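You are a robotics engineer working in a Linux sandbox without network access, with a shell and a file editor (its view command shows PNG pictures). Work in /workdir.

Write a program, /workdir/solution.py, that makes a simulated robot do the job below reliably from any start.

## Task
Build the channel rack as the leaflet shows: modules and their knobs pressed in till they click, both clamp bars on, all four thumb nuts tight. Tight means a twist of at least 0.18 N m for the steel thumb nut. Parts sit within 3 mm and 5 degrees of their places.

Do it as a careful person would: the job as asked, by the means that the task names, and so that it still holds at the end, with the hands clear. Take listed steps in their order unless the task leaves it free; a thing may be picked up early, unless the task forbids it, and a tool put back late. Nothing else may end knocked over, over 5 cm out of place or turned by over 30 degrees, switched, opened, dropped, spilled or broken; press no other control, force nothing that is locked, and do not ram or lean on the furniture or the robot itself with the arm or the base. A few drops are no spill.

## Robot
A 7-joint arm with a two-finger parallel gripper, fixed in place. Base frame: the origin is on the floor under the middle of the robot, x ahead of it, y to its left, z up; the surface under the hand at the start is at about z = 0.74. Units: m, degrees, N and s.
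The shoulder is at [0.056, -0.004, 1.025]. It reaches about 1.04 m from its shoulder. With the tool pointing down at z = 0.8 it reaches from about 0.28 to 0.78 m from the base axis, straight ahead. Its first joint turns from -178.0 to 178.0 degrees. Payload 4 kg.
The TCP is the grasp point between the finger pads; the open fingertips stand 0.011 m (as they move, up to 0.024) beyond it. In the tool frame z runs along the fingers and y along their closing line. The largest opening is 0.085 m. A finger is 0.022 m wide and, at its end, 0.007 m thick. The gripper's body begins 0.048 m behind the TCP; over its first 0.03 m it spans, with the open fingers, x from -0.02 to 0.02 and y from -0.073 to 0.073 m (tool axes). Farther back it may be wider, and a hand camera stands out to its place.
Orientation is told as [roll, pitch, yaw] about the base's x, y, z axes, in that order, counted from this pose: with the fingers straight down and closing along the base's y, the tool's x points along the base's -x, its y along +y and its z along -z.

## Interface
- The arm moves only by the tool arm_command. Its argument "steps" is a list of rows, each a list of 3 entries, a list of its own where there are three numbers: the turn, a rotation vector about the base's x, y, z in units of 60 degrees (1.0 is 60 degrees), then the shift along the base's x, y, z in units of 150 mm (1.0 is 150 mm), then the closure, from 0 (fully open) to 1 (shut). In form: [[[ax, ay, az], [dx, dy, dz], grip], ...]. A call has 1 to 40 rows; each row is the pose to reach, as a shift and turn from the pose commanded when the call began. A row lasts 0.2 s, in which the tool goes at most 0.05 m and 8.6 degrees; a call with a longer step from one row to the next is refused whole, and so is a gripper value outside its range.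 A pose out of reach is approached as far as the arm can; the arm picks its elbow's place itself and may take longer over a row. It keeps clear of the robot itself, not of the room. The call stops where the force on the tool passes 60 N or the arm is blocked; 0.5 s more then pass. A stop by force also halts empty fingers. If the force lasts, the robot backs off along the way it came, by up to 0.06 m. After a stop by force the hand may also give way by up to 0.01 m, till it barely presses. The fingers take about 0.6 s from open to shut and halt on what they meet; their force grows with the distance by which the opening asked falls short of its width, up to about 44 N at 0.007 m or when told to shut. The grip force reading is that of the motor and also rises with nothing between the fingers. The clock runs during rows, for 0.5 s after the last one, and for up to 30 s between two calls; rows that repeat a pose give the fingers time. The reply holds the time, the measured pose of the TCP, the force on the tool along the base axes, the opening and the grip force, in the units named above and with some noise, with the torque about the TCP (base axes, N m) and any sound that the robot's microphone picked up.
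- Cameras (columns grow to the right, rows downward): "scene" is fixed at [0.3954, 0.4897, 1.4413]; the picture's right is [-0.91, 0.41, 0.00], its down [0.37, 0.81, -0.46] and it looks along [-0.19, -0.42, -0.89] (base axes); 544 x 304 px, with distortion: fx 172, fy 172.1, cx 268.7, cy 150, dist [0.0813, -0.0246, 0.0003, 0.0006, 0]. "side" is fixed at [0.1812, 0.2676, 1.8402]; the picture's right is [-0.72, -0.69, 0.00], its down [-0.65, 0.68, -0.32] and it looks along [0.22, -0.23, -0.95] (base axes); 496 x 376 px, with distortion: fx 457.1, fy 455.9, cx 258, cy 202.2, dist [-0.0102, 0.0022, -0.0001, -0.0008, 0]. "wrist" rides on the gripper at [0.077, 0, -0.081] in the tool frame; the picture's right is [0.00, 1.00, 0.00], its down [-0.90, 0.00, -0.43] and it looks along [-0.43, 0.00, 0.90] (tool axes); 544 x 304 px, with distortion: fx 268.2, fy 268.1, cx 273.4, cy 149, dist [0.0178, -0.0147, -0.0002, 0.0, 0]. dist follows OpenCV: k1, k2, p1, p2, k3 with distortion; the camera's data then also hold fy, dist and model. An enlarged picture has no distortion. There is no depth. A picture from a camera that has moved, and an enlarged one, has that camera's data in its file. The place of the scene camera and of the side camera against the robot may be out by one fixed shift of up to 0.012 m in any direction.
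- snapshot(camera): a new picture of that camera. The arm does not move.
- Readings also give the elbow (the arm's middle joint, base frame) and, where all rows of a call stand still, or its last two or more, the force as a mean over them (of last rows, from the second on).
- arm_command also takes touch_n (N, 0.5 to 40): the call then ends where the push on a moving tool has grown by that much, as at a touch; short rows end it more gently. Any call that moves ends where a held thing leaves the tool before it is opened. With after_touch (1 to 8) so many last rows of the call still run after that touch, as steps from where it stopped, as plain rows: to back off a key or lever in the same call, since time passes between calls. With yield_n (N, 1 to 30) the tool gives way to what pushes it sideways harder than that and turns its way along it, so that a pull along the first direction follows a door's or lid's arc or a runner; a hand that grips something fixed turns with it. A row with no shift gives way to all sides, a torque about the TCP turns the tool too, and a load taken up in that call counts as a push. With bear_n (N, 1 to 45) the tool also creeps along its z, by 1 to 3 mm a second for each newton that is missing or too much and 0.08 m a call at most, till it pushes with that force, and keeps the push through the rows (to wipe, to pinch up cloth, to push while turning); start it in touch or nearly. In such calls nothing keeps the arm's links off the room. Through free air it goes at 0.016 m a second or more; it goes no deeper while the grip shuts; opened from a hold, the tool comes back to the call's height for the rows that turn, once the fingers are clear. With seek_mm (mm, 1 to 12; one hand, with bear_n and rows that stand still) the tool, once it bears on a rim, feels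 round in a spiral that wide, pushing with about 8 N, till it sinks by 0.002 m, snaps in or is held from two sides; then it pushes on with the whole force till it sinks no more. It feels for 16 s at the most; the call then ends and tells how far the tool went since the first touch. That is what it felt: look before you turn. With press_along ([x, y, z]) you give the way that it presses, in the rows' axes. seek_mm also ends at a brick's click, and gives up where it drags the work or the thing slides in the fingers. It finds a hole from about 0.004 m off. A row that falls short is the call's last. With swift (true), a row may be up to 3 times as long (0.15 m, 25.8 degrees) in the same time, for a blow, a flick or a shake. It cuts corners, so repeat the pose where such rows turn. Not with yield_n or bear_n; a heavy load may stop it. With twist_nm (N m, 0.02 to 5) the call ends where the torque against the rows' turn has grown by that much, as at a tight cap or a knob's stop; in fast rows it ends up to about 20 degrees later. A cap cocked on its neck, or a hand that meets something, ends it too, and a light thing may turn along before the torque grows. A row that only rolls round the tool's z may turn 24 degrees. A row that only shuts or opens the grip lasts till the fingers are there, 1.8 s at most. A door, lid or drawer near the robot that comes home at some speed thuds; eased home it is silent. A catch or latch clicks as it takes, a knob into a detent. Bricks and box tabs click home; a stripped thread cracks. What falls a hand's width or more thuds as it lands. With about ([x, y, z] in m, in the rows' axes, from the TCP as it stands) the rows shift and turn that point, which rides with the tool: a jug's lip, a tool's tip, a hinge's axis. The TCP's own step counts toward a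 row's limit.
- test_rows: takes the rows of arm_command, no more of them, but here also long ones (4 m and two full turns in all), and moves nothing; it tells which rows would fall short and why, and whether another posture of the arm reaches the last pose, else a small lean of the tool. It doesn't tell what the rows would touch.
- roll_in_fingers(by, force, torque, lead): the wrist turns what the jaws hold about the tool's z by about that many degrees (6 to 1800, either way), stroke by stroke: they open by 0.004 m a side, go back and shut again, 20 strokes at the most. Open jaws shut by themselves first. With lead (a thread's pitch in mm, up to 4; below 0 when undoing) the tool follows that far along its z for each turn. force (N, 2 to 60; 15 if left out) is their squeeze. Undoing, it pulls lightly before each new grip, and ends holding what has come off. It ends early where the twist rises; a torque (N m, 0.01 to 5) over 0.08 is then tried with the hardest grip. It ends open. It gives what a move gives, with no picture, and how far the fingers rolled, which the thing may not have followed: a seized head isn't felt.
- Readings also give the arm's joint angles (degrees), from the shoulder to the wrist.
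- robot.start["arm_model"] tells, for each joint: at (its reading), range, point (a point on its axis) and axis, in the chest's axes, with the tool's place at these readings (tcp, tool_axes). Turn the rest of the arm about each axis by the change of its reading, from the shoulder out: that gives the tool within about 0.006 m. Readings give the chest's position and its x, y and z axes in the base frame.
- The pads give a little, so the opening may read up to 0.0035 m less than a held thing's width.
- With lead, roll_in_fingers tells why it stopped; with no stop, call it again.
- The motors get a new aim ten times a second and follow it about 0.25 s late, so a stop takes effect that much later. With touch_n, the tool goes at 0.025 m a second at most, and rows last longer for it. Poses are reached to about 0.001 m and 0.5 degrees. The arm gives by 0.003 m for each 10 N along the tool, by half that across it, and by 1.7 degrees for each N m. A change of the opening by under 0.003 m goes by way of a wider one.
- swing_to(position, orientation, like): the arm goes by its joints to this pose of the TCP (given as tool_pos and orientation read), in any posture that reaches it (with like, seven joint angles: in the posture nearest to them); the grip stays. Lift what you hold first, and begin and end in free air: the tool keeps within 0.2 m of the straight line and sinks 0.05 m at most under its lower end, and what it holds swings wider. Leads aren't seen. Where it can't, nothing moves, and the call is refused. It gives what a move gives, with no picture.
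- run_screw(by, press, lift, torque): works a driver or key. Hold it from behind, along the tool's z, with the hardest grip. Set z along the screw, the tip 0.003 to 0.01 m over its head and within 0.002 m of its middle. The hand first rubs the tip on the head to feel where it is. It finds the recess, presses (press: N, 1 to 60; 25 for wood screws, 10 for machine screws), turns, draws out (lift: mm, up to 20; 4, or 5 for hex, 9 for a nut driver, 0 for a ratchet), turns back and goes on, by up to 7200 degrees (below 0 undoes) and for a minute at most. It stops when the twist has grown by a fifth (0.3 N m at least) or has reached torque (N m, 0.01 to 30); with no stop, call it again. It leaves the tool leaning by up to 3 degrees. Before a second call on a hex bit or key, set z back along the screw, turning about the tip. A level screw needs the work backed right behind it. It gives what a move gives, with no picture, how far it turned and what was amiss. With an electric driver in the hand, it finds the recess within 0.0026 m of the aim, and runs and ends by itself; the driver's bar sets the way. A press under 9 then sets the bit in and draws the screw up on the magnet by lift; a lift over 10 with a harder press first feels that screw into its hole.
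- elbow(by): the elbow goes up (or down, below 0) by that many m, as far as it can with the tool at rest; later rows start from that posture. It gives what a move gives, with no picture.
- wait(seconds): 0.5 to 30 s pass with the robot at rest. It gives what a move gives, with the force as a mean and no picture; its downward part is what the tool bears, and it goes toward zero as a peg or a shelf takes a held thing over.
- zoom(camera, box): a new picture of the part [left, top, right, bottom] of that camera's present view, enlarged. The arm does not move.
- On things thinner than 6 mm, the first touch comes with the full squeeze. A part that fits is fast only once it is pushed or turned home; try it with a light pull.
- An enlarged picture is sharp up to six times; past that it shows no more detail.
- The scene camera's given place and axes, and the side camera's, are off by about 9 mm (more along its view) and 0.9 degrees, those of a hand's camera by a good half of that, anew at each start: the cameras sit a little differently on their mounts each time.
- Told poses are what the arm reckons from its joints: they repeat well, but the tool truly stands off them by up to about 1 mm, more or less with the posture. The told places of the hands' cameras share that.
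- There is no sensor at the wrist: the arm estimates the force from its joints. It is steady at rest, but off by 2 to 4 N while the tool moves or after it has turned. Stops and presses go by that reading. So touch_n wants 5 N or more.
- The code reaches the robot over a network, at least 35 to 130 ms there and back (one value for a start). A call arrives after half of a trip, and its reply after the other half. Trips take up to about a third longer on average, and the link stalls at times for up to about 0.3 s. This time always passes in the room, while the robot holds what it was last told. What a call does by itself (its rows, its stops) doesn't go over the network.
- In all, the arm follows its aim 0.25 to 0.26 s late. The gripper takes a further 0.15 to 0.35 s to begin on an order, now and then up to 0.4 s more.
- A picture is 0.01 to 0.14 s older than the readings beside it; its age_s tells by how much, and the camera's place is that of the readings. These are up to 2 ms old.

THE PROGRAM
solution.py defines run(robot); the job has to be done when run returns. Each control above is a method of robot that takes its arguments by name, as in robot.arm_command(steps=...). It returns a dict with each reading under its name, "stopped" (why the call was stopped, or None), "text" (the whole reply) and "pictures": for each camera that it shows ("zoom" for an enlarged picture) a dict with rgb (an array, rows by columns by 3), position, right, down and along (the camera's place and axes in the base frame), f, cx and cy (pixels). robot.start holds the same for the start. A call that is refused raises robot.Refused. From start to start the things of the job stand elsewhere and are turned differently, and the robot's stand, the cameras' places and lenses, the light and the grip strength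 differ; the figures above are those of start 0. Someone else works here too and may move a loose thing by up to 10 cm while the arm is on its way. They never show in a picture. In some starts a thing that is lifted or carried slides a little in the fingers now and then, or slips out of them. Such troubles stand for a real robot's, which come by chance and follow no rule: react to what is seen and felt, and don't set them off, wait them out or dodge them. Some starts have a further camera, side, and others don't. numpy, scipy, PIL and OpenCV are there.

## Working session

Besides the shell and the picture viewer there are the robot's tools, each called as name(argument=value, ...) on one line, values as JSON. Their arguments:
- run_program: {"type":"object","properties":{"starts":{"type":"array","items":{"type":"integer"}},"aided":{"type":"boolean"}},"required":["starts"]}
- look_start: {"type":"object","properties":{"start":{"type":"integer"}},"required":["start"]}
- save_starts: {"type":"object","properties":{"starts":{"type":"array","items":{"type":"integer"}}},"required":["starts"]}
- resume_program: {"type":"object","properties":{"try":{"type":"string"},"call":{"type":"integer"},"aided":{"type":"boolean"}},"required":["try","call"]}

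Start 0 reads:
t: 0.0
tool_pos: [0.3582, -0.3421, 1.0151]
orientation: [0.1, 0.0, 0.0]
wrist_force: [0.0, 0.0, 0.0]
moment: [0.0, 0.0, 0.0]
gripper_width: 0.0853
grasp_force: 0.0
joint angles: [-48.9, 21.4, 0.3, 85.7, -0.2, 73.0, -130.8]
elbow: [0.1571, -0.1191, 1.4168]
chest position: [0.0001, 0.0, 1.0249]
chest axes: [[1.0, 0.0004, 0.0], [-0.0004, 1.0, 0.0], [0.0, 0.0, 1.0]]
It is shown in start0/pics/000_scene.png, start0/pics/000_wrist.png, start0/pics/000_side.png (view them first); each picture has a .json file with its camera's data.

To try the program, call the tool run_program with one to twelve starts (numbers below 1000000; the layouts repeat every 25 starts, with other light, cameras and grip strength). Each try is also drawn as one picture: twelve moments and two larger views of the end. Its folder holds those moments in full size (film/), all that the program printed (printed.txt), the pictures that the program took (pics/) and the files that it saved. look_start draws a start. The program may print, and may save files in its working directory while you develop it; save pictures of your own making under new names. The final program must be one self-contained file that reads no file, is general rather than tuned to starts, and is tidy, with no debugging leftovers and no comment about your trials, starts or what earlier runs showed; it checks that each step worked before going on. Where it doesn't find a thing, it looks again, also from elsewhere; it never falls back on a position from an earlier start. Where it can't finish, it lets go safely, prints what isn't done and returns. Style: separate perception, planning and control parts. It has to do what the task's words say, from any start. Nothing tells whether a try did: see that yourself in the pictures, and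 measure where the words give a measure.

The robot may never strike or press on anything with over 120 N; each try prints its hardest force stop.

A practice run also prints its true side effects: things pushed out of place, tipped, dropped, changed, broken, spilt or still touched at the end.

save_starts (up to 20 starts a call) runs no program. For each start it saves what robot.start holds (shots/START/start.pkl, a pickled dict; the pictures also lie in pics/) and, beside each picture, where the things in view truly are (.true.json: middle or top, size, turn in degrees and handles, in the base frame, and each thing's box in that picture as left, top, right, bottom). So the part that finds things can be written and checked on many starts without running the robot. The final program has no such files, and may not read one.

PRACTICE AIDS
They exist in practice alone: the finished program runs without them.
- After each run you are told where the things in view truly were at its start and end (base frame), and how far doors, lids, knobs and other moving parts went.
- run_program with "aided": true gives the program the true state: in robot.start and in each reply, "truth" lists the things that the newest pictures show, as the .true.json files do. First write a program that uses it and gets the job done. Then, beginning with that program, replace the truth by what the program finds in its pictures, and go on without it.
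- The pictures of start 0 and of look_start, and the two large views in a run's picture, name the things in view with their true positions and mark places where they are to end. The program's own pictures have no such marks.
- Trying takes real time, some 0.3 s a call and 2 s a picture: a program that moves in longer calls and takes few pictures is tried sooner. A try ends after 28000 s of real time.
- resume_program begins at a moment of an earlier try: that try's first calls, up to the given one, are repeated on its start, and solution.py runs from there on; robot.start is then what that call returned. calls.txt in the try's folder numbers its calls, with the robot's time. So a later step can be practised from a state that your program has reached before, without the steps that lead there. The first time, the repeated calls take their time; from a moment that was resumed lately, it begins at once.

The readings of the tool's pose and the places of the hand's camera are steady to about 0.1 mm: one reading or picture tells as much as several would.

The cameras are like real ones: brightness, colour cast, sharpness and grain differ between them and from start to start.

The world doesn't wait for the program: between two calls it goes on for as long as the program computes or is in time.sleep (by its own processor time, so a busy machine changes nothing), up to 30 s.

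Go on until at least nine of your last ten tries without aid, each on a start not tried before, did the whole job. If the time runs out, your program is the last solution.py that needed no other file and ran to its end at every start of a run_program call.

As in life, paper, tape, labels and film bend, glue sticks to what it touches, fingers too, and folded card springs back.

```bash
cd /workdir && ls -laR . | head -50 && cat start0/pics/*.json && nproc && free -g && python3 -c "import cv2, scipy, numpy; print(cv2.__version__, scipy.__version__, numpy.__version__)"; python3 --version; pip list 2>/dev/null
```

```text
.:
total 16
drwxr-xr-x  4 agent agent 4096 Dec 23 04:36 .
drwxr-xr-x 22 root  root  4096 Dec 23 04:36 ..
drwxr-xr-x  2 agent agent 4096 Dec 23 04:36 pics
drwxr-xr-x  3 agent agent 4096 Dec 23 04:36 start0

./pics:
total 8
drwxr-xr-x 2 agent agent 4096 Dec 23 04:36 .
drwxr-xr-x 4 agent agent 4096 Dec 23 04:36 ..

./start0:
total 12
drwxr-xr-x 3 agent agent 4096 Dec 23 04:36 .
drwxr-xr-x 4 agent agent 4096 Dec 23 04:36 ..
drwxr-xr-x 2 agent agent 4096 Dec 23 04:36 pics

./start0/pics:
total 872
drwxr-xr-x 2 agent agent   4096 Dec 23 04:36 .
drwxr-xr-x 3 agent agent   4096 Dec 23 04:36 ..
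-rw-r--r-- 1 agent agent    276 Jan  1  1970 000_scene.json
-rw-r--r-- 1 agent agent 272389 Jan  1  1970 000_scene.png
-rw-r--r-- 1 agent agent    278 Jan  1  1970 000_side.json
-rw-r--r-- 1 agent agent 348507 Jan  1  1970 000_side.png
-rw-r--r-- 1 agent agent    272 Jan  1  1970 000_wrist.json
-rw-r--r-- 1 agent agent 245669 Jan  1  1970 000_wrist.png
{"position": [0.3954, 0.4897, 1.4413], "right": [-0.9115, 0.4112, 0.0], "down": [0.3658, 0.8108, -0.4569], "along": [-0.1879, -0.4165, -0.8895], "f": 172.0, "cx": 268.7, "cy": 150.0, "fy": 172.1, "dist": [0.0813, -0.0246, 0.0003, 0.0006, 0], "model": "radial", "age_s": 0.045}{"position": [0.1812, 0.2676, 1.8402], "right": [-0.7232, -0.6907, 0.0], "down": [-0.654, 0.6847, -0.3218], "along": [0.2223, -0.2327, -0.9468], "f": 457.1, "cx": 258.0, "cy": 202.2, "fy": 455.9, "dist": [-0.0102, 0.0022, -0.0001, -0.0008, 0], "model": "radial", "age_s": 0.038}{"position": [0.2808, -0.3413, 1.0961], "right": [0.0008, 1.0, 0.0009], "down": [0.9025, -0.0011, 0.4307], "along": [0.4307, 0.0005, -0.9025], "f": 268.2, "cx": 273.4, "cy": 149.0, "fy": 268.1, "dist": [0.0178, -0.0147, -0.0002, 0.0, 0], "model": "radial", "age_s": 0.024}2
               total        used        free      shared  buff/cache   available
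Mem:               3           0           3           0           0           3
Swap:              0           0           0
4.12.0 1.16.1 2.3.5
Python 3.13.15
```

View /workdir/start0/pics/000_scene.png

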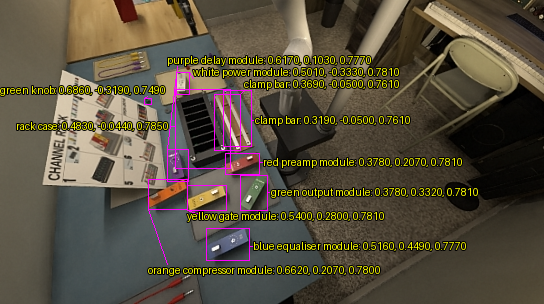

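View /workdir/start0/pics/000_wrist.png

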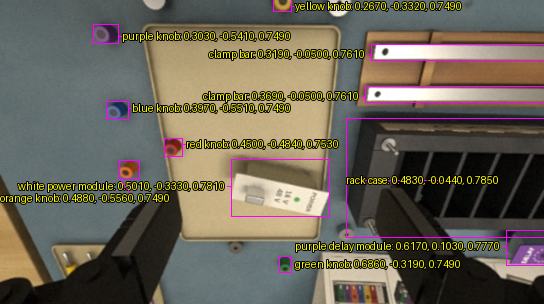

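View /workdir/start0/pics/000_side.png

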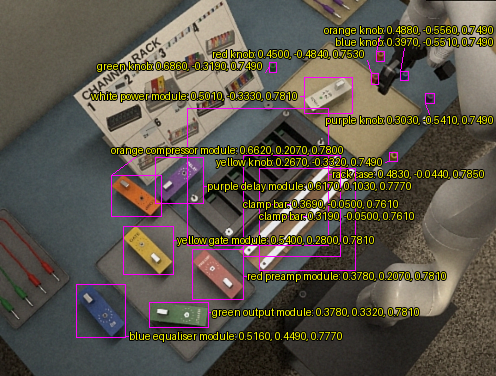

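save_starts(starts=[0,1,2,3,4,5,6,7,8,9,10,11,12,13,14,15,16,17,18,19])

```text
shots/0: start.pkl, pics/000_scene.true.json, pics/000_wrist.true.json, pics/000_side.true.json
shots/1: start.pkl, pics/000_scene.true.json, pics/000_wrist.true.json, pics/000_side.true.json
shots/2: start.pkl, pics/000_scene.true.json, pics/000_wrist.true.json, pics/000_side.true.json
shots/3: start.pkl, pics/000_scene.true.json, pics/000_wrist.true.json, pics/000_side.true.json
shots/4: start.pkl, pics/000_scene.true.json, pics/000_wrist.true.json, pics/000_side.true.json
shots/5: start.pkl, pics/000_scene.true.json, pics/000_wrist.true.json, pics/000_side.true.json
shots/6: start.pkl, pics/000_scene.true.json, pics/000_wrist.true.json, pics/000_side.true.json
shots/7: start.pkl, pics/000_scene.true.json, pics/000_wrist.true.json, pics/000_side.true.json
shots/8: start.pkl, pics/000_scene.true.json, pics/000_wrist.true.json, pics/000_side.true.json
shots/9: start.pkl, pics/000_scene.true.json, pics/000_wrist.true.json, pics/000_side.true.json
shots/10: start.pkl, pics/000_scene.true.json, pics/000_wrist.true.json, pics/000_side.true.json
shots/11: start.pkl, pics/000_scene.true.json, pics/000_wrist.true.json, pics/000_side.true.json
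shots/12: start.pkl, pics/000_scene.true.json, pics/000_wrist.true.json, pics/000_side.true.json
shots/13: start.pkl, pics/000_scene.true.json, pics/000_wrist.true.json, pics/000_side.true.json
shots/14: start.pkl, pics/000_scene.true.json, pics/000_wrist.true.json, pics/000_side.true.json
shots/15: start.pkl, pics/000_scene.true.json, pics/000_wrist.true.json, pics/000_side.true.json
shots/16: start.pkl, pics/000_scene.true.json, pics/000_wrist.true.json, pics/000_side.true.json
shots/17: start.pkl, pics/000_scene.true.json, pics/000_wrist.true.json, pics/000_side.true.json
shots/18: start.pkl, pics/000_scene.true.json, pics/000_wrist.true.json, pics/000_side.true.json
shots/19: start.pkl, pics/000_scene.true.json, pics/000_wrist.true.json, pics/000_side.true.json
```

look_start(start=1)

```text
t: 0.0
tool_pos: [0.2631, -0.3769, 1.0341]
orientation: [0.0, 0.0, 0.0]
wrist_force: [0.0, 0.0, 0.0]
moment: [0.0, 0.0, 0.0]
gripper_width: 0.0853
grasp_force: 0.1
joint angles: [-61.4, 17.3, 0.6, 88.1, -0.2, 74.7, -118.0]
elbow: [0.1149, -0.1119, 1.427]
chest position: [-0.0001, -0.0, 1.0247]
chest axes: [[1.0, -0.0002, 0.0], [0.0002, 1.0, 0.0], [0.0, 0.0, 1.0]]
pictures: runs/002_start1/pics/000_scene.png, runs/002_start1/pics/000_wrist.png, runs/002_start1/pics/000_side.png
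```

```bash
cd /workdir && ls -R shots/0 runs; cat shots/0/pics/000_side.true.json; echo; python3 -c "
import pickle
d=pickle.load(open('shots/0/start.pkl','rb'))
for k,v in d.items():
    if k=='pictures':
        for c,p in v.items(): print(c,{a:(b if a!='rgb' else b.shape) for a,b in p.items()})
    else: print(k,':',v)
"
```

```text
runs:
002_start1

runs/002_start1:
pics

runs/002_start1/pics:
000_scene.json
000_scene.png
000_side.json
000_side.png
000_wrist.json
000_wrist.png

shots/0:
pics
start.pkl

shots/0/pics:
000_scene.json
000_scene.png
000_scene.true.json
000_side.json
000_side.png
000_side.true.json
000_wrist.json
000_wrist.png
000_wrist.true.json
{"time_s": 0.0, "things": [{"name": "rack case", "centre": [0.483, -0.044, 0.785], "size": [0.354, 0.144, 0.09], "yaw": -91.0, "tilt": 0, "foot_top_z": [0.74, 0.83], "box": [187, 108, 328, 245]}, {"name": "clamp bar", "centre": [0.319, -0.05, 0.761], "size": [0.348, 0.016, 0.01], "yaw": -90.0, "tilt": 0, "foot_top_z": [0.756, 0.766], "box": [259, 168, 355, 270]}, {"name": "clamp bar", "centre": [0.369, -0.05, 0.761], "size": [0.348, 0.016, 0.01], "yaw": -90.0, "tilt": 0, "foot_top_z": [0.756, 0.766], "box": [243, 155, 340, 256]}, {"name": "white power module", "centre": [0.501, -0.333, 0.781], "size": [0.041, 0.128, 0.075], "yaw": -14.0, "tilt": 0, "foot_top_z": [0.744, 0.819], "box": [304, 77, 352, 113]}, {"name": "red preamp module", "centre": [0.378, 0.207, 0.781], "size": [0.041, 0.128, 0.075], "yaw": -90.0, "tilt": 0, "foot_top_z": [0.744, 0.819], "box": [192, 249, 243, 299]}, {"name": "yellow gate module", "centre": [0.54, 0.28, 0.781], "size": [0.041, 0.128, 0.075], "yaw": -90.0, "tilt": 0, "foot_top_z": [0.744, 0.819], "box": [123, 226, 173, 274]}, {"name": "blue equaliser module", "centre": [0.516, 0.449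, 0.777], "size": [0.041, 0.128, 0.075], "yaw": 88.0, "tilt": 0, "foot_top_z": [0.74, 0.815], "box": [76, 284, 125, 337]}, {"name": "orange compressor module", "centre": [0.662, 0.207, 0.78], "size": [0.041, 0.128, 0.075], "yaw": 96.0, "tilt": 7, "foot_top_z": [0.739, 0.82], "box": [111, 175, 161, 216]}, {"name": "purple delay module", "centre": [0.617, 0.103, 0.777], "size": [0.041, 0.128, 0.075], "yaw": 179.0, "tilt": 0, "foot_top_z": [0.74, 0.815], "box": [155, 157, 203, 203]}, {"name": "green output module", "centre": [0.378, 0.332, 0.781], "size": [0.041, 0.128, 0.075], "yaw": 127.0, "tilt": 0, "foot_top_z": [0.744, 0.819], "box": [149, 302, 208, 327]}, {"name": "red knob", "centre": [0.45, -0.484, 0.753], "size": [0.02, 0.02, 0.018], "yaw": -99.0, "tilt": 0, "foot_top_z": [0.744, 0.762], "box": [371, 73, 378, 84]}, {"name": "yellow knob", "centre": [0.267, -0.332, 0.749], "size": [0.02, 0.02, 0.018], "yaw": 17.0, "tilt": 0, "foot_top_z": [0.74, 0.758], "box": [389, 152, 397, 161]}, {"name": "blue knob", "centre": [0.397, -0.551, 0.749], "size": [0.02, 0.02, 0.018], "yaw": 27.0, "tilt": 0, "foot_top_z": [0.74, 0.758], "box": [400, 71, 408, 80]}, {"name": "orange knob", "centre": [0.488, -0.556, 0.749], "size": [0.02, 0.02, 0.018], "yaw": 32.0, "tilt": 0, "foot_top_z": [0.74, 0.758], "box": [376, 51, 384, 61]}, {"name": "purple knob", "centre": [0.303, -0.541, 0.749], "size": [0.02, 0.02, 0.018], "yaw": -107.0, "tilt": 0, "foot_top_z": [0.74, 0.758], "box": [425, 93, 434, 103]}, {"name": "green knob", "centre": [0.686, -0.319, 0.749], "size": [0.02, 0.02, 0.018], "yaw": -1.0, "tilt": 0, "foot_top_z": [0.74, 0.758], "box": [269, 62, 276, 72]}]}
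stopped : None
text : t: 0.0
tool_pos: [0.3582, -0.3421, 1.0151]
orientation: [0.1, 0.0, 0.0]
wrist_force: [0.0, 0.0, 0.0]
moment: [0.0, 0.0, 0.0]
gripper_width: 0.0853
grasp_force: 0.0
joint angles: [-48.9, 21.4, 0.3, 85.7, -0.2, 73.0, -130.8]
elbow: [0.1571, -0.1191, 1.4168]
chest position: [0.0001, 0.0, 1.0249]
chest axes: [[1.0, 0.0004, 0.0], [-0.0004, 1.0, 0.0], [0.0, 0.0, 1.0]]
t : 0.0
tool_pos : [0.3582, -0.3421, 1.0151]
orientation : [0.1, 0.0, 0.0]
wrist_force : [0.0, 0.0, 0.0]
moment : [0.0, 0.0, 0.0]
gripper_width : 0.0853
grasp_force : 0.0
joint angles : [-48.9, 21.4, 0.3, 85.7, -0.2, 73.0, -130.8]
elbow : [0.1571, -0.1191, 1.4168]
chest position : [0.0001, 0.0, 1.0249]
chest axes : [[1.0, 0.0004, 0.0], [-0.0004, 1.0, 0.0], [0.0, 0.0, 1.0]]
scene {'position': array([0.3954, 0.4897, 1.4413]), 'right': array([-0.9115,  0.4112,  0.    ]), 'down': array([ 0.3658,  0.8108, -0.4569]), 'along': array([-0.1879, -0.4165, -0.8895]), 'f': 172.0, 'cx': 268.7, 'cy': 150.0, 'fy': 172.1, 'dist': array([ 0.0813, -0.0246,  0.0003,  0.0006,  0.    ]), 'model': 'radial', 'age_s': 0.045, 'rgb': (304, 544, 3)}
wrist {'position': array([ 0.2808, -0.3413,  1.0961]), 'right': array([8.e-04, 1.e+00, 9.e-04]), 'down': array([ 0.9025, -0.0011,  0.4307]), 'along': array([ 4.307e-01,  5.000e-04, -9.025e-01]), 'f': 268.2, 'cx': 273.4, 'cy': 149.0, 'fy': 268.1, 'dist': array([ 0.0178, -0.0147, -0.0002,  0.    ,  0.    ]), 'model': 'radial', 'age_s': 0.024, 'rgb': (304, 544, 3)}
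side {'position': array([0.1812, 0.2676, 1.8402]), 'right': array([-0.7232, -0.6907,  0.    ]), 'down': array([-0.654 ,  0.6847, -0.3218]), 'along': array([ 0.2223, -0.2327, -0.9468]), 'f': 457.1, 'cx': 258.0, 'cy': 202.2, 'fy': 455.9, 'dist': array([-0.0102,  0.0022, -0.0001, -0.0008,  0.    ]), 'model': 'radial', 'age_s': 0.038, 'rgb': (376, 496, 3)}
arm_model : {'at': [-48.92, 21.38, 0.3, 85.67, -0.17, 72.99, -130.78], 'range': [[-175.0, 175.0], [-126.0, 126.0], [-175.0, 175.0], [2.0, 145.0], [-175.0, 175.0], [-117.0, 117.0], [-175.0, 175.0]], 'point': [[0.06, 0.0, -0.1284], [0.0559, -0.0035, 0.0], [0.1015, -0.0655, 0.1959], [0.1567, -0.1192, 0.3918], [0.2917, -0.2659, 0.3307], [0.358, -0.3425, 0.2997], [0.3581, -0.3422, 0.1322]], 'axis': [[0.0, 0.0, 1.0], [0.7538, 0.6571, 0.0], [-0.2395, 0.2748, -0.9312], [0.757, 0.6534, -0.0019], [-0.6243, 0.7241, 0.2931], [0.7575, 0.6528, 0.0009], [-0.0003, -0.001, 1.0]], 'slides': [False, False, False, False, False, False, False], 'tcp': [0.3582, -0.3421, -0.0098], 'tool_axes': [[-1.0, 0.0006, -0.0003], [0.0006, 1.0, 0.001], [0.0003, 0.001, -1.0]]}
```

View /workdir/runs/002_start1/pics/000_side.png

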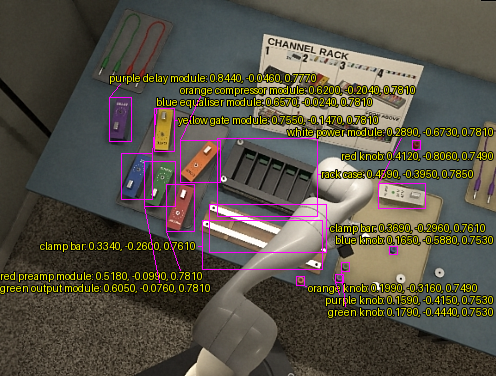

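save_starts(starts=[20,21,22,23,24,25,26,27,28,29,30,31,32,33,34,35,36,37,38,39])

```text
shots/20: start.pkl, pics/000_scene.true.json, pics/000_wrist.true.json, pics/000_side.true.json
shots/21: start.pkl, pics/000_scene.true.json, pics/000_wrist.true.json, pics/000_side.true.json
shots/22: start.pkl, pics/000_scene.true.json, pics/000_wrist.true.json, pics/000_side.true.json
shots/23: start.pkl, pics/000_scene.true.json, pics/000_wrist.true.json, pics/000_side.true.json
shots/24: start.pkl, pics/000_scene.true.json, pics/000_wrist.true.json, pics/000_side.true.json
shots/25: start.pkl, pics/000_scene.true.json, pics/000_wrist.true.json, pics/000_side.true.json
shots/26: start.pkl, pics/000_scene.true.json, pics/000_wrist.true.json, pics/000_side.true.json
shots/27: start.pkl, pics/000_scene.true.json, pics/000_wrist.true.json, pics/000_side.true.json
shots/28: start.pkl, pics/000_scene.true.json, pics/000_wrist.true.json, pics/000_side.true.json
shots/29: start.pkl, pics/000_scene.true.json, pics/000_wrist.true.json, pics/000_side.true.json
shots/30: start.pkl, pics/000_scene.true.json, pics/000_wrist.true.json, pics/000_side.true.json
shots/31: start.pkl, pics/000_scene.true.json, pics/000_wrist.true.json, pics/000_side.true.json
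shots/32: start.pkl, pics/000_scene.true.json, pics/000_wrist.true.json, pics/000_side.true.json
shots/33: start.pkl, pics/000_scene.true.json, pics/000_wrist.true.json, pics/000_side.true.json
shots/34: start.pkl, pics/000_scene.true.json, pics/000_wrist.true.json, pics/000_side.true.json
shots/35: start.pkl, pics/000_scene.true.json, pics/000_wrist.true.json, pics/000_side.true.json
shots/36: start.pkl, pics/000_scene.true.json, pics/000_wrist.true.json, pics/000_side.true.json
shots/37: start.pkl, pics/000_scene.true.json, pics/000_wrist.true.json, pics/000_side.true.json
shots/38: start.pkl, pics/000_scene.true.json, pics/000_wrist.true.json, pics/000_side.true.json
shots/39: start.pkl, pics/000_scene.true.json, pics/000_wrist.true.json, pics/000_side.true.json
```

```bash
cd /workdir && mkdir -p tools view && cat > tools/ov.py <<'E'
import pickle,json,glob,numpy as np,cv2,os
for s in range(25):
    if not os.path.exists(f'shots/{s}'): continue
    d=pickle.load(open(f'shots/{s}/start.pkl','rb'))
    th={}
    for f in glob.glob(f'shots/{s}/pics/*.true.json'):
        for t in json.load(open(f))['things']: th[(t['name'],tuple(t['centre']))]=t
    r=[t for t in th.values() if t['name']=='rack case'][0]
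    print(s,d['tool_pos'],list(d['pictures']),[p['rgb'].shape[:2] for p in d['pictures'].values()],'rack',r['centre'],r['size'],r['yaw'],len(th))
    print('    ',sorted(set(k[0].replace(' module','') for k in th)))
E
python3 tools/ov.py
```

```text
0 [0.3582, -0.3421, 1.0151] ['scene', 'wrist', 'side'] [(304, 544), (304, 544), (376, 496)] rack [0.483, -0.044, 0.785] [0.354, 0.144, 0.09] -91.0 16
     ['blue equaliser', 'blue knob', 'clamp bar', 'green knob', 'green output', 'orange compressor', 'orange knob', 'purple delay', 'purple knob', 'rack case', 'red knob', 'red preamp', 'white power', 'yellow gate', 'yellow knob']
1 [0.2631, -0.3769, 1.0341] ['scene', 'wrist', 'side'] [(304, 544), (304, 544), (376, 496)] rack [0.459, -0.395, 0.785] [0.354, 0.144, 0.09] -138.0 16
     ['blue equaliser', 'blue knob', 'clamp bar', 'green knob', 'green output', 'orange compressor', 'orange knob', 'purple delay', 'purple knob', 'rack case', 'red knob', 'red preamp', 'white power', 'yellow gate', 'yellow knob']
2 [0.1851, -0.4213, 1.0165] ['scene', 'wrist', 'side'] [(304, 544), (304, 544), (376, 496)] rack [0.377, -0.423, 0.785] [0.354, 0.144, 0.09] -134.0 16
     ['blue equaliser', 'blue knob', 'clamp bar', 'green knob', 'green output', 'orange compressor', 'orange knob', 'purple delay', 'purple knob', 'rack case', 'red knob', 'red preamp', 'white power', 'yellow gate', 'yellow knob']
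3 [0.5446, -0.0011, 1.0116] ['scene', 'wrist', 'side'] [(304, 544), (304, 544), (376, 496)] rack [0.585, -0.144, 0.785] [0.354, 0.144, 0.09] -89.0 16
     ['blue equaliser', 'blue knob', 'clamp bar', 'green knob', 'green output', 'orange compressor', 'orange knob', 'purple delay', 'purple knob', 'rack case', 'red knob', 'red preamp', 'white power', 'yellow gate', 'yellow knob']
4 [0.3299, -0.3203, 1.0025] ['scene', 'wrist', 'side'] [(304, 544), (304, 544), (376, 496)] rack [0.442, -0.379, 0.785] [0.354, 0.144, 0.09] -135.0 16
     ['blue equaliser', 'blue knob', 'clamp bar', 'green knob', 'green output', 'orange compressor', 'orange knob', 'purple delay', 'purple knob', 'rack case', 'red knob', 'red preamp', 'white power', 'yellow gate', 'yellow knob']
5 [0.4836, -0.0429, 1.0171] ['scene', 'wrist', 'side'] [(304, 544), (304, 544), (376, 496)] rack [0.362, -0.339, 0.785] [0.354, 0.144, 0.09] -136.0 16
     ['blue equaliser', 'blue knob', 'clamp bar', 'green knob', 'green output', 'orange compressor', 'orange knob', 'purple delay', 'purple knob', 'rack case', 'red knob', 'red preamp', 'white power', 'yellow gate', 'yellow knob']
6 [0.3472, 0.2686, 1.0086] ['scene', 'wrist', 'side'] [(304, 544), (304, 544), (376, 496)] rack [0.443, 0.105, 0.785] [0.354, 0.144, 0.09] -86.0 16
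     ['blue equaliser', 'blue knob', 'clamp bar', 'green knob', 'green output', 'orange compressor', 'orange knob', 'purple delay', 'purple knob', 'rack case', 'red knob', 'red preamp', 'white power', 'yellow gate', 'yellow knob']
7 [0.1046, -0.448, 1.0362] ['scene', 'wrist', 'side'] [(304, 544), (304, 544), (376, 496)] rack [0.429, -0.425, 0.785] [0.354, 0.144, 0.09] -138.0 16
     ['blue equaliser', 'blue knob', 'clamp bar', 'green knob', 'green output', 'orange compressor', 'orange knob', 'purple delay', 'purple knob', 'rack case', 'red knob', 'red preamp', 'white power', 'yellow gate', 'yellow knob']
8 [0.4419, -0.3154, 1.0456] ['scene', 'wrist', 'side'] [(304, 544), (304, 544), (376, 496)] rack [0.512, 0.039, 0.785] [0.354, 0.144, 0.09] -85.0 16
     ['blue equaliser', 'blue knob', 'clamp bar', 'green knob', 'green output', 'orange compressor', 'orange knob', 'purple delay', 'purple knob', 'rack case', 'red knob', 'red preamp', 'white power', 'yellow gate', 'yellow knob']
9 [0.3848, -0.2672, 1.0146] ['scene', 'wrist', 'side'] [(304, 544), (304, 544), (376, 496)] rack [0.349, -0.428, 0.785] [0.354, 0.144, 0.09] -136.0 16
     ['blue equaliser', 'blue knob', 'clamp bar', 'green knob', 'green output', 'orange compressor', 'orange knob', 'purple delay', 'purple knob', 'rack case', 'red knob', 'red preamp', 'white power', 'yellow gate', 'yellow knob']
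10 [0.4047, 0.218, 1.0907] ['scene', 'wrist', 'side'] [(304, 544), (304, 544), (376, 496)] rack [0.542, -0.093, 0.785] [0.354, 0.144, 0.09] -87.0 16
     ['blue equaliser', 'blue knob', 'clamp bar', 'green knob', 'green output', 'orange compressor', 'orange knob', 'purple delay', 'purple knob', 'rack case', 'red knob', 'red preamp', 'white power', 'yellow gate', 'yellow knob']
11 [0.4923, -0.1804, 1.0545] ['scene', 'wrist', 'side'] [(304, 544), (304, 544), (376, 496)] rack [0.514, -0.104, 0.785] [0.354, 0.144, 0.09] -96.0 16
     ['blue equaliser', 'blue knob', 'clamp bar', 'green knob', 'green output', 'orange compressor', 'orange knob', 'purple delay', 'purple knob', 'rack case', 'red knob', 'red preamp', 'white power', 'yellow gate', 'yellow knob']
12 [0.016, -0.4599, 1.0168] ['scene', 'wrist', 'side'] [(304, 544), (304, 544), (376, 496)] rack [0.328, -0.421, 0.785] [0.354, 0.144, 0.09] -135.0 16
     ['blue equaliser', 'blue knob', 'clamp bar', 'green knob', 'green output', 'orange compressor', 'orange knob', 'purple delay', 'purple knob', 'rack case', 'red knob', 'red preamp', 'white power', 'yellow gate', 'yellow knob']
13 [0.1658, -0.4289, 1.0823] ['scene', 'wrist', 'side'] [(304, 544), (304, 544), (376, 496)] rack [0.364, -0.348, 0.785] [0.354, 0.144, 0.09] -135.0 16
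     ['blue equaliser', 'blue knob', 'clamp bar', 'green knob', 'green output', 'orange compressor', 'orange knob', 'purple delay', 'purple knob', 'rack case', 'red knob', 'red preamp', 'white power', 'yellow gate', 'yellow knob']
14 [0.4457, 0.1033, 1.0794] ['scene', 'wrist', 'side'] [(304, 544), (304, 544), (376, 496)] rack [0.626, -0.112, 0.785] [0.354, 0.144, 0.09] -92.0 16
     ['blue equaliser', 'blue knob', 'clamp bar', 'green knob', 'green output', 'orange compressor', 'orange knob', 'purple delay', 'purple knob', 'rack case', 'red knob', 'red preamp', 'white power', 'yellow gate', 'yellow knob']
15 [0.3167, -0.3336, 1.0368] ['scene', 'wrist', 'side'] [(304, 544), (304, 544), (376, 496)] rack [0.338, -0.428, 0.785] [0.354, 0.144, 0.09] -135.0 16
     ['blue equaliser', 'blue knob', 'clamp bar', 'green knob', 'green output', 'orange compressor', 'orange knob', 'purple delay', 'purple knob', 'rack case', 'red knob', 'red preamp', 'white power', 'yellow gate', 'yellow knob']
16 [0.3716, -0.3667, 1.0032] ['scene', 'wrist', 'side'] [(304, 544), (304, 544), (376, 496)] rack [0.536, -0.096, 0.785] [0.354, 0.144, 0.09] -89.0 16
     ['blue equaliser', 'blue knob', 'clamp bar', 'green knob', 'green output', 'orange compressor', 'orange knob', 'purple delay', 'purple knob', 'rack case', 'red knob', 'red preamp', 'white power', 'yellow gate', 'yellow knob']
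17 [0.2532, -0.4131, 1.0449] ['scene', 'wrist', 'side'] [(304, 544), (304, 544), (376, 496)] rack [0.44, -0.422, 0.785] [0.354, 0.144, 0.09] -134.0 16
     ['blue equaliser', 'blue knob', 'clamp bar', 'green knob', 'green output', 'orange compressor', 'orange knob', 'purple delay', 'purple knob', 'rack case', 'red knob', 'red preamp', 'white power', 'yellow gate', 'yellow knob']
18 [0.4701, -0.2733, 1.0374] ['scene', 'wrist', 'side'] [(304, 544), (304, 544), (376, 496)] rack [0.591, -0.008, 0.785] [0.354, 0.144, 0.09] -88.0 16
     ['blue equaliser', 'blue knob', 'clamp bar', 'green knob', 'green output', 'orange compressor', 'orange knob', 'purple delay', 'purple knob', 'rack case', 'red knob', 'red preamp', 'white power', 'yellow gate', 'yellow knob']
19 [0.3109, 0.339, 1.1036] ['scene', 'wrist', 'side'] [(304, 544), (304, 544), (376, 496)] rack [0.44, 0.214, 0.785] [0.354, 0.144, 0.09] -87.0 16
     ['blue equaliser', 'blue knob', 'clamp bar', 'green knob', 'green output', 'orange compressor', 'orange knob', 'purple delay', 'purple knob', 'rack case', 'red knob', 'red preamp', 'white power', 'yellow gate', 'yellow knob']
20 [0.4342, 0.0921, 1.1051] ['scene', 'wrist', 'side'] [(304, 544), (304, 544), (376, 496)] rack [0.647, -0.113, 0.785] [0.354, 0.144, 0.09] -96.0 16
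     ['blue equaliser', 'blue knob', 'clamp bar', 'green knob', 'green output', 'orange compressor', 'orange knob', 'purple delay', 'purple knob', 'rack case', 'red knob', 'red preamp', 'white power', 'yellow gate', 'yellow knob']
21 [0.448, -0.1048, 1.0438] ['scene', 'wrist', 'side'] [(304, 544), (304, 544), (376, 496)] rack [0.383, -0.306, 0.785] [0.354, 0.144, 0.09] -135.0 16
     ['blue equaliser', 'blue knob', 'clamp bar', 'green knob', 'green output', 'orange compressor', 'orange knob', 'purple delay', 'purple knob', 'rack case', 'red knob', 'red preamp', 'white power', 'yellow gate', 'yellow knob']
22 [0.4551, -0.0664, 1.092] ['scene', 'wrist', 'side'] [(304, 544), (304, 544), (376, 496)] rack [0.394, -0.395, 0.785] [0.354, 0.144, 0.09] -138.0 16
     ['blue equaliser', 'blue knob', 'clamp bar', 'green knob', 'green output', 'orange compressor', 'orange knob', 'purple delay', 'purple knob', 'rack case', 'red knob', 'red preamp', 'white power', 'yellow gate', 'yellow knob']
23 [0.5326, -0.1086, 1.0154] ['scene', 'wrist', 'side'] [(304, 544), (304, 544), (376, 496)] rack [0.641, -0.082, 0.785] [0.354, 0.144, 0.09] -90.0 16
     ['blue equaliser', 'blue knob', 'clamp bar', 'green knob', 'green output', 'orange compressor', 'orange knob', 'purple delay', 'purple knob', 'rack case', 'red knob', 'red preamp', 'white power', 'yellow gate', 'yellow knob']
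24 [0.1848, -0.3929, 1.0545] ['scene', 'wrist', 'side'] [(304, 544), (304, 544), (376, 496)] rack [0.451, -0.367, 0.785] [0.354, 0.144, 0.09] -138.0 16
     ['blue equaliser', 'blue knob', 'clamp bar', 'green knob', 'green output', 'orange compressor', 'orange knob', 'purple delay', 'purple knob', 'rack case', 'red knob', 'red preamp', 'white power', 'yellow gate', 'yellow knob']
```

```bash
cd /workdir && cat > tools/mont.py <<'E'
import pickle,sys,numpy as np,cv2
cam=sys.argv[1]; ss=[int(x) for x in sys.argv[3:]]
ims=[]
for s in ss:
    d=pickle.load(open(f'shots/{s}/start.pkl','rb'))
    if cam not in d['pictures']: print(s,'none'); continue
    im=d['pictures'][cam]['rgb'][:,:,::-1].copy()
    cv2.putText(im,str(s),(5,20),0,0.7,(0,255,255),2)
    ims.append(im)
while len(ims)%3: ims.append(ims[0]*0)
cv2.imwrite(sys.argv[2],np.vstack([np.hstack(ims[i:i+3]) for i in range(0,len(ims),3)]))
E
python3 tools/mont.py side view/side.png 0 1 2 3 4 5 6 7 8; python3 tools/mont.py scene view/scene.png 0 1 2 3 4 5 6 7 8 9 10 11;  python3 tools/mont.py wrist view/wrist.png 0 1 2 3 4 5 6 7 8 9 10 11; python3 -c "
import pickle
for s in range(40):
    d=pickle.load(open(f'shots/{s}/start.pkl','rb')); print(s,[(c,p['rgb'].shape[:2],p['f'],p['position'].round(2).tolist()) for c,p in d['pictures'].items()])"
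```

```text
0 [('scene', (304, 544), 172.0, [0.4, 0.49, 1.44]), ('wrist', (304, 544), 268.2, [0.28, -0.34, 1.1]), ('side', (376, 496), 457.1, [0.18, 0.27, 1.84])]
1 [('scene', (304, 544), 173.8, [0.23, -0.64, 1.28]), ('wrist', (304, 544), 268.2, [0.19, -0.38, 1.12]), ('side', (376, 496), 527.3, [0.07, -0.12, 2.2])]
2 [('scene', (304, 544), 171.7, [0.4, -0.64, 1.28]), ('wrist', (304, 544), 268.2, [0.11, -0.42, 1.1]), ('side', (376, 496), 465.4, [0.35, 0.28, 1.68])]
3 [('scene', (304, 544), 180.9, [0.4, -0.64, 1.44]), ('wrist', (304, 544), 268.2, [0.47, -0.0, 1.09]), ('side', (376, 496), 346.2, [0.27, -0.93, 1.5])]
4 [('scene', (304, 544), 211.6, [0.4, -0.64, 1.44]), ('wrist', (304, 544), 268.2, [0.25, -0.32, 1.08]), ('side', (376, 496), 516.0, [0.46, 0.56, 1.55])]
5 [('scene', (304, 544), 183.5, [0.22, -0.64, 1.44]), ('wrist', (304, 544), 268.2, [0.41, -0.04, 1.1]), ('side', (376, 496), 527.3, [-0.65, -0.22, 1.96])]
6 [('scene', (304, 544), 180.2, [0.23, -0.49, 1.28]), ('wrist', (304, 544), 268.2, [0.27, 0.27, 1.09]), ('side', (376, 496), 353.2, [0.15, -0.68, 1.54])]
7 [('scene', (304, 544), 181.8, [0.22, -0.64, 1.44]), ('wrist', (304, 544), 268.2, [0.03, -0.45, 1.12]), ('side', (376, 496), 461.8, [-0.5, -0.83, 1.19])]
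8 [('scene', (304, 544), 172.8, [0.22, 0.49, 1.44]), ('wrist', (304, 544), 268.2, [0.36, -0.32, 1.13]), ('side', (376, 496), 484.0, [-0.11, -0.64, 1.56])]
9 [('scene', (304, 544), 171.7, [0.06, -0.5, 1.28]), ('wrist', (304, 544), 268.2, [0.31, -0.27, 1.1]), ('side', (376, 496), 452.1, [-0.43, -0.53, 1.59])]
10 [('scene', (304, 544), 218.5, [0.23, -0.64, 1.44]), ('wrist', (304, 544), 268.2, [0.33, 0.22, 1.17]), ('side', (376, 496), 397.8, [-0.04, -0.81, 1.44])]
11 [('scene', (304, 544), 245.5, [0.07, 0.64, 1.45]), ('wrist', (304, 544), 268.2, [0.42, -0.18, 1.14]), ('side', (376, 496), 421.5, [-0.08, -0.77, 1.47])]
12 [('scene', (304, 544), 215.4, [0.4, -0.5, 1.44]), ('wrist', (304, 544), 268.2, [-0.06, -0.46, 1.1]), ('side', (376, 496), 496.3, [0.45, 0.55, 1.41])]
13 [('scene', (304, 544), 171.7, [0.4, -0.64, 1.28]), ('wrist', (304, 544), 268.2, [0.09, -0.43, 1.16]), ('side', (376, 496), 527.3, [-0.73, -0.43, 1.77])]
14 [('scene', (304, 544), 171.7, [0.07, -0.65, 1.45]), ('wrist', (304, 544), 268.2, [0.37, 0.1, 1.16]), ('side', (376, 496), 525.0, [-0.09, -0.8, 1.94])]
15 [('scene', (304, 544), 171.7, [0.4, -0.49, 1.44]), ('wrist', (304, 544), 268.2, [0.24, -0.33, 1.12]), ('side', (376, 496), 408.6, [-0.45, -0.65, 1.48])]
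16 [('scene', (304, 544), 180.1, [0.39, 0.49, 1.44]), ('wrist', (304, 544), 268.2, [0.29, -0.37, 1.08]), ('side', (376, 496), 527.3, [-0.2, -0.89, 1.75])]
17 [('scene', (304, 544), 175.3, [0.39, -0.64, 1.44]), ('wrist', (304, 544), 268.2, [0.18, -0.41, 1.13]), ('side', (376, 496), 476.6, [-0.44, -0.7, 1.47])]
18 [('scene', (304, 544), 188.1, [0.23, 0.49, 1.44]), ('wrist', (304, 544), 268.2, [0.39, -0.27, 1.12]), ('side', (376, 496), 479.6, [-0.07, 0.56, 1.62])]
19 [('scene', (304, 544), 213.9, [0.4, -0.48, 1.45]), ('wrist', (304, 544), 268.2, [0.23, 0.34, 1.19]), ('side', (376, 496), 386.9, [0.01, -0.52, 1.47])]
20 [('scene', (304, 544), 178.2, [0.4, -0.64, 1.44]), ('wrist', (304, 544), 268.2, [0.36, 0.09, 1.19]), ('side', (376, 496), 527.3, [-0.07, -1.17, 1.57])]
21 [('scene', (304, 544), 171.7, [0.06, -0.51, 1.44]), ('wrist', (304, 544), 268.2, [0.37, -0.11, 1.12]), ('side', (376, 496), 398.7, [-0.32, -0.4, 1.7])]
22 [('scene', (304, 544), 171.7, [0.06, -0.65, 1.28]), ('wrist', (304, 544), 268.2, [0.38, -0.07, 1.17]), ('side', (376, 496), 429.5, [-0.44, -0.55, 1.61])]
23 [('scene', (304, 544), 214.8, [0.4, 0.49, 1.44]), ('wrist', (304, 544), 268.2, [0.46, -0.11, 1.1]), ('side', (376, 496), 527.3, [0.13, -1.14, 1.65])]
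24 [('scene', (304, 544), 171.7, [0.23, -0.64, 1.28]), ('wrist', (304, 544), 268.2, [0.11, -0.39, 1.14]), ('side', (376, 496), 392.8, [0.71, -0.38, 1.87])]
25 [('scene', (304, 544), 206.7, [0.4, 0.49, 1.44]), ('wrist', (304, 544), 268.2, [0.41, -0.25, 1.1]), ('side', (376, 496), 402.7, [0.04, -0.81, 1.44])]
26 [('scene', (304, 544), 176.7, [0.23, -0.65, 1.44]), ('wrist', (304, 544), 268.2, [0.1, -0.4, 1.1]), ('side', (376, 496), 527.3, [-0.63, -0.71, 1.65])]
27 [('scene', (304, 544), 181.2, [0.06, -0.51, 1.44]), ('wrist', (304, 544), 268.2, [0.39, -0.28, 1.11]), ('side', (376, 496), 407.2, [-0.37, -0.55, 1.63])]
28 [('scene', (304, 544), 171.7, [0.4, -0.49, 1.44]), ('wrist', (304, 544), 268.2, [0.35, 0.14, 1.12]), ('side', (376, 496), 372.0, [0.08, -0.8, 1.57])]
29 [('scene', (304, 544), 180.3, [0.05, -0.64, 1.44]), ('wrist', (304, 544), 268.2, [-0.02, -0.45, 1.14]), ('side', (376, 496), 506.9, [-0.5, -0.23, 1.49])]
30 [('scene', (304, 544), 171.7, [0.39, -0.64, 1.44]), ('wrist', (304, 544), 268.2, [0.4, -0.2, 1.13]), ('side', (376, 496), 425.2, [-0.59, -0.37, 1.47])]
31 [('scene', (304, 544), 239.3, [0.06, 0.49, 1.44]), ('wrist', (304, 544), 268.2, [0.23, 0.34, 1.15]), ('side', (376, 496), 356.5, [0.14, -0.69, 1.52])]
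32 [('scene', (304, 544), 171.7, [0.06, -0.65, 1.44]), ('wrist', (304, 544), 268.2, [0.07, -0.35, 1.19]), ('side', (376, 496), 527.3, [-0.78, -0.73, 1.61])]
33 [('scene', (304, 544), 172.7, [0.4, 0.49, 1.44]), ('wrist', (304, 544), 268.2, [0.42, -0.22, 1.13]), ('side', (376, 496), 427.8, [0.07, 0.04, 1.94])]
34 [('scene', (304, 544), 171.7, [0.06, -0.65, 1.28]), ('wrist', (304, 544), 268.2, [0.27, -0.29, 1.15]), ('side', (376, 496), 425.1, [-0.36, -0.43, 1.68])]
35 [('scene', (304, 544), 234.8, [0.41, 0.49, 1.44]), ('wrist', (304, 544), 268.2, [0.33, -0.21, 1.18]), ('side', (376, 496), 501.6, [0.02, -1.15, 1.65])]
36 [('scene', (304, 544), 171.7, [0.24, -0.5, 1.44]), ('wrist', (304, 544), 268.2, [0.37, 0.24, 1.17]), ('side', (376, 496), 399.1, [-0.12, -0.77, 1.44])]
37 [('scene', (304, 544), 199.0, [0.06, -0.65, 1.44]), ('wrist', (304, 544), 268.2, [-0.02, -0.37, 1.17]), ('side', (376, 496), 413.8, [-0.56, -0.47, 1.46])]
38 [('scene', (304, 544), 191.8, [0.39, -0.64, 1.44]), ('wrist', (304, 544), 268.2, [0.3, -0.25, 1.16]), ('side', (376, 496), 367.9, [-0.29, -0.54, 1.68])]
39 [('scene', (304, 544), 171.7, [0.4, 0.49, 1.44]), ('wrist', (304, 544), 268.2, [0.18, -0.38, 1.1]), ('side', (376, 496), 361.6, [0.21, -0.82, 1.57])]
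```

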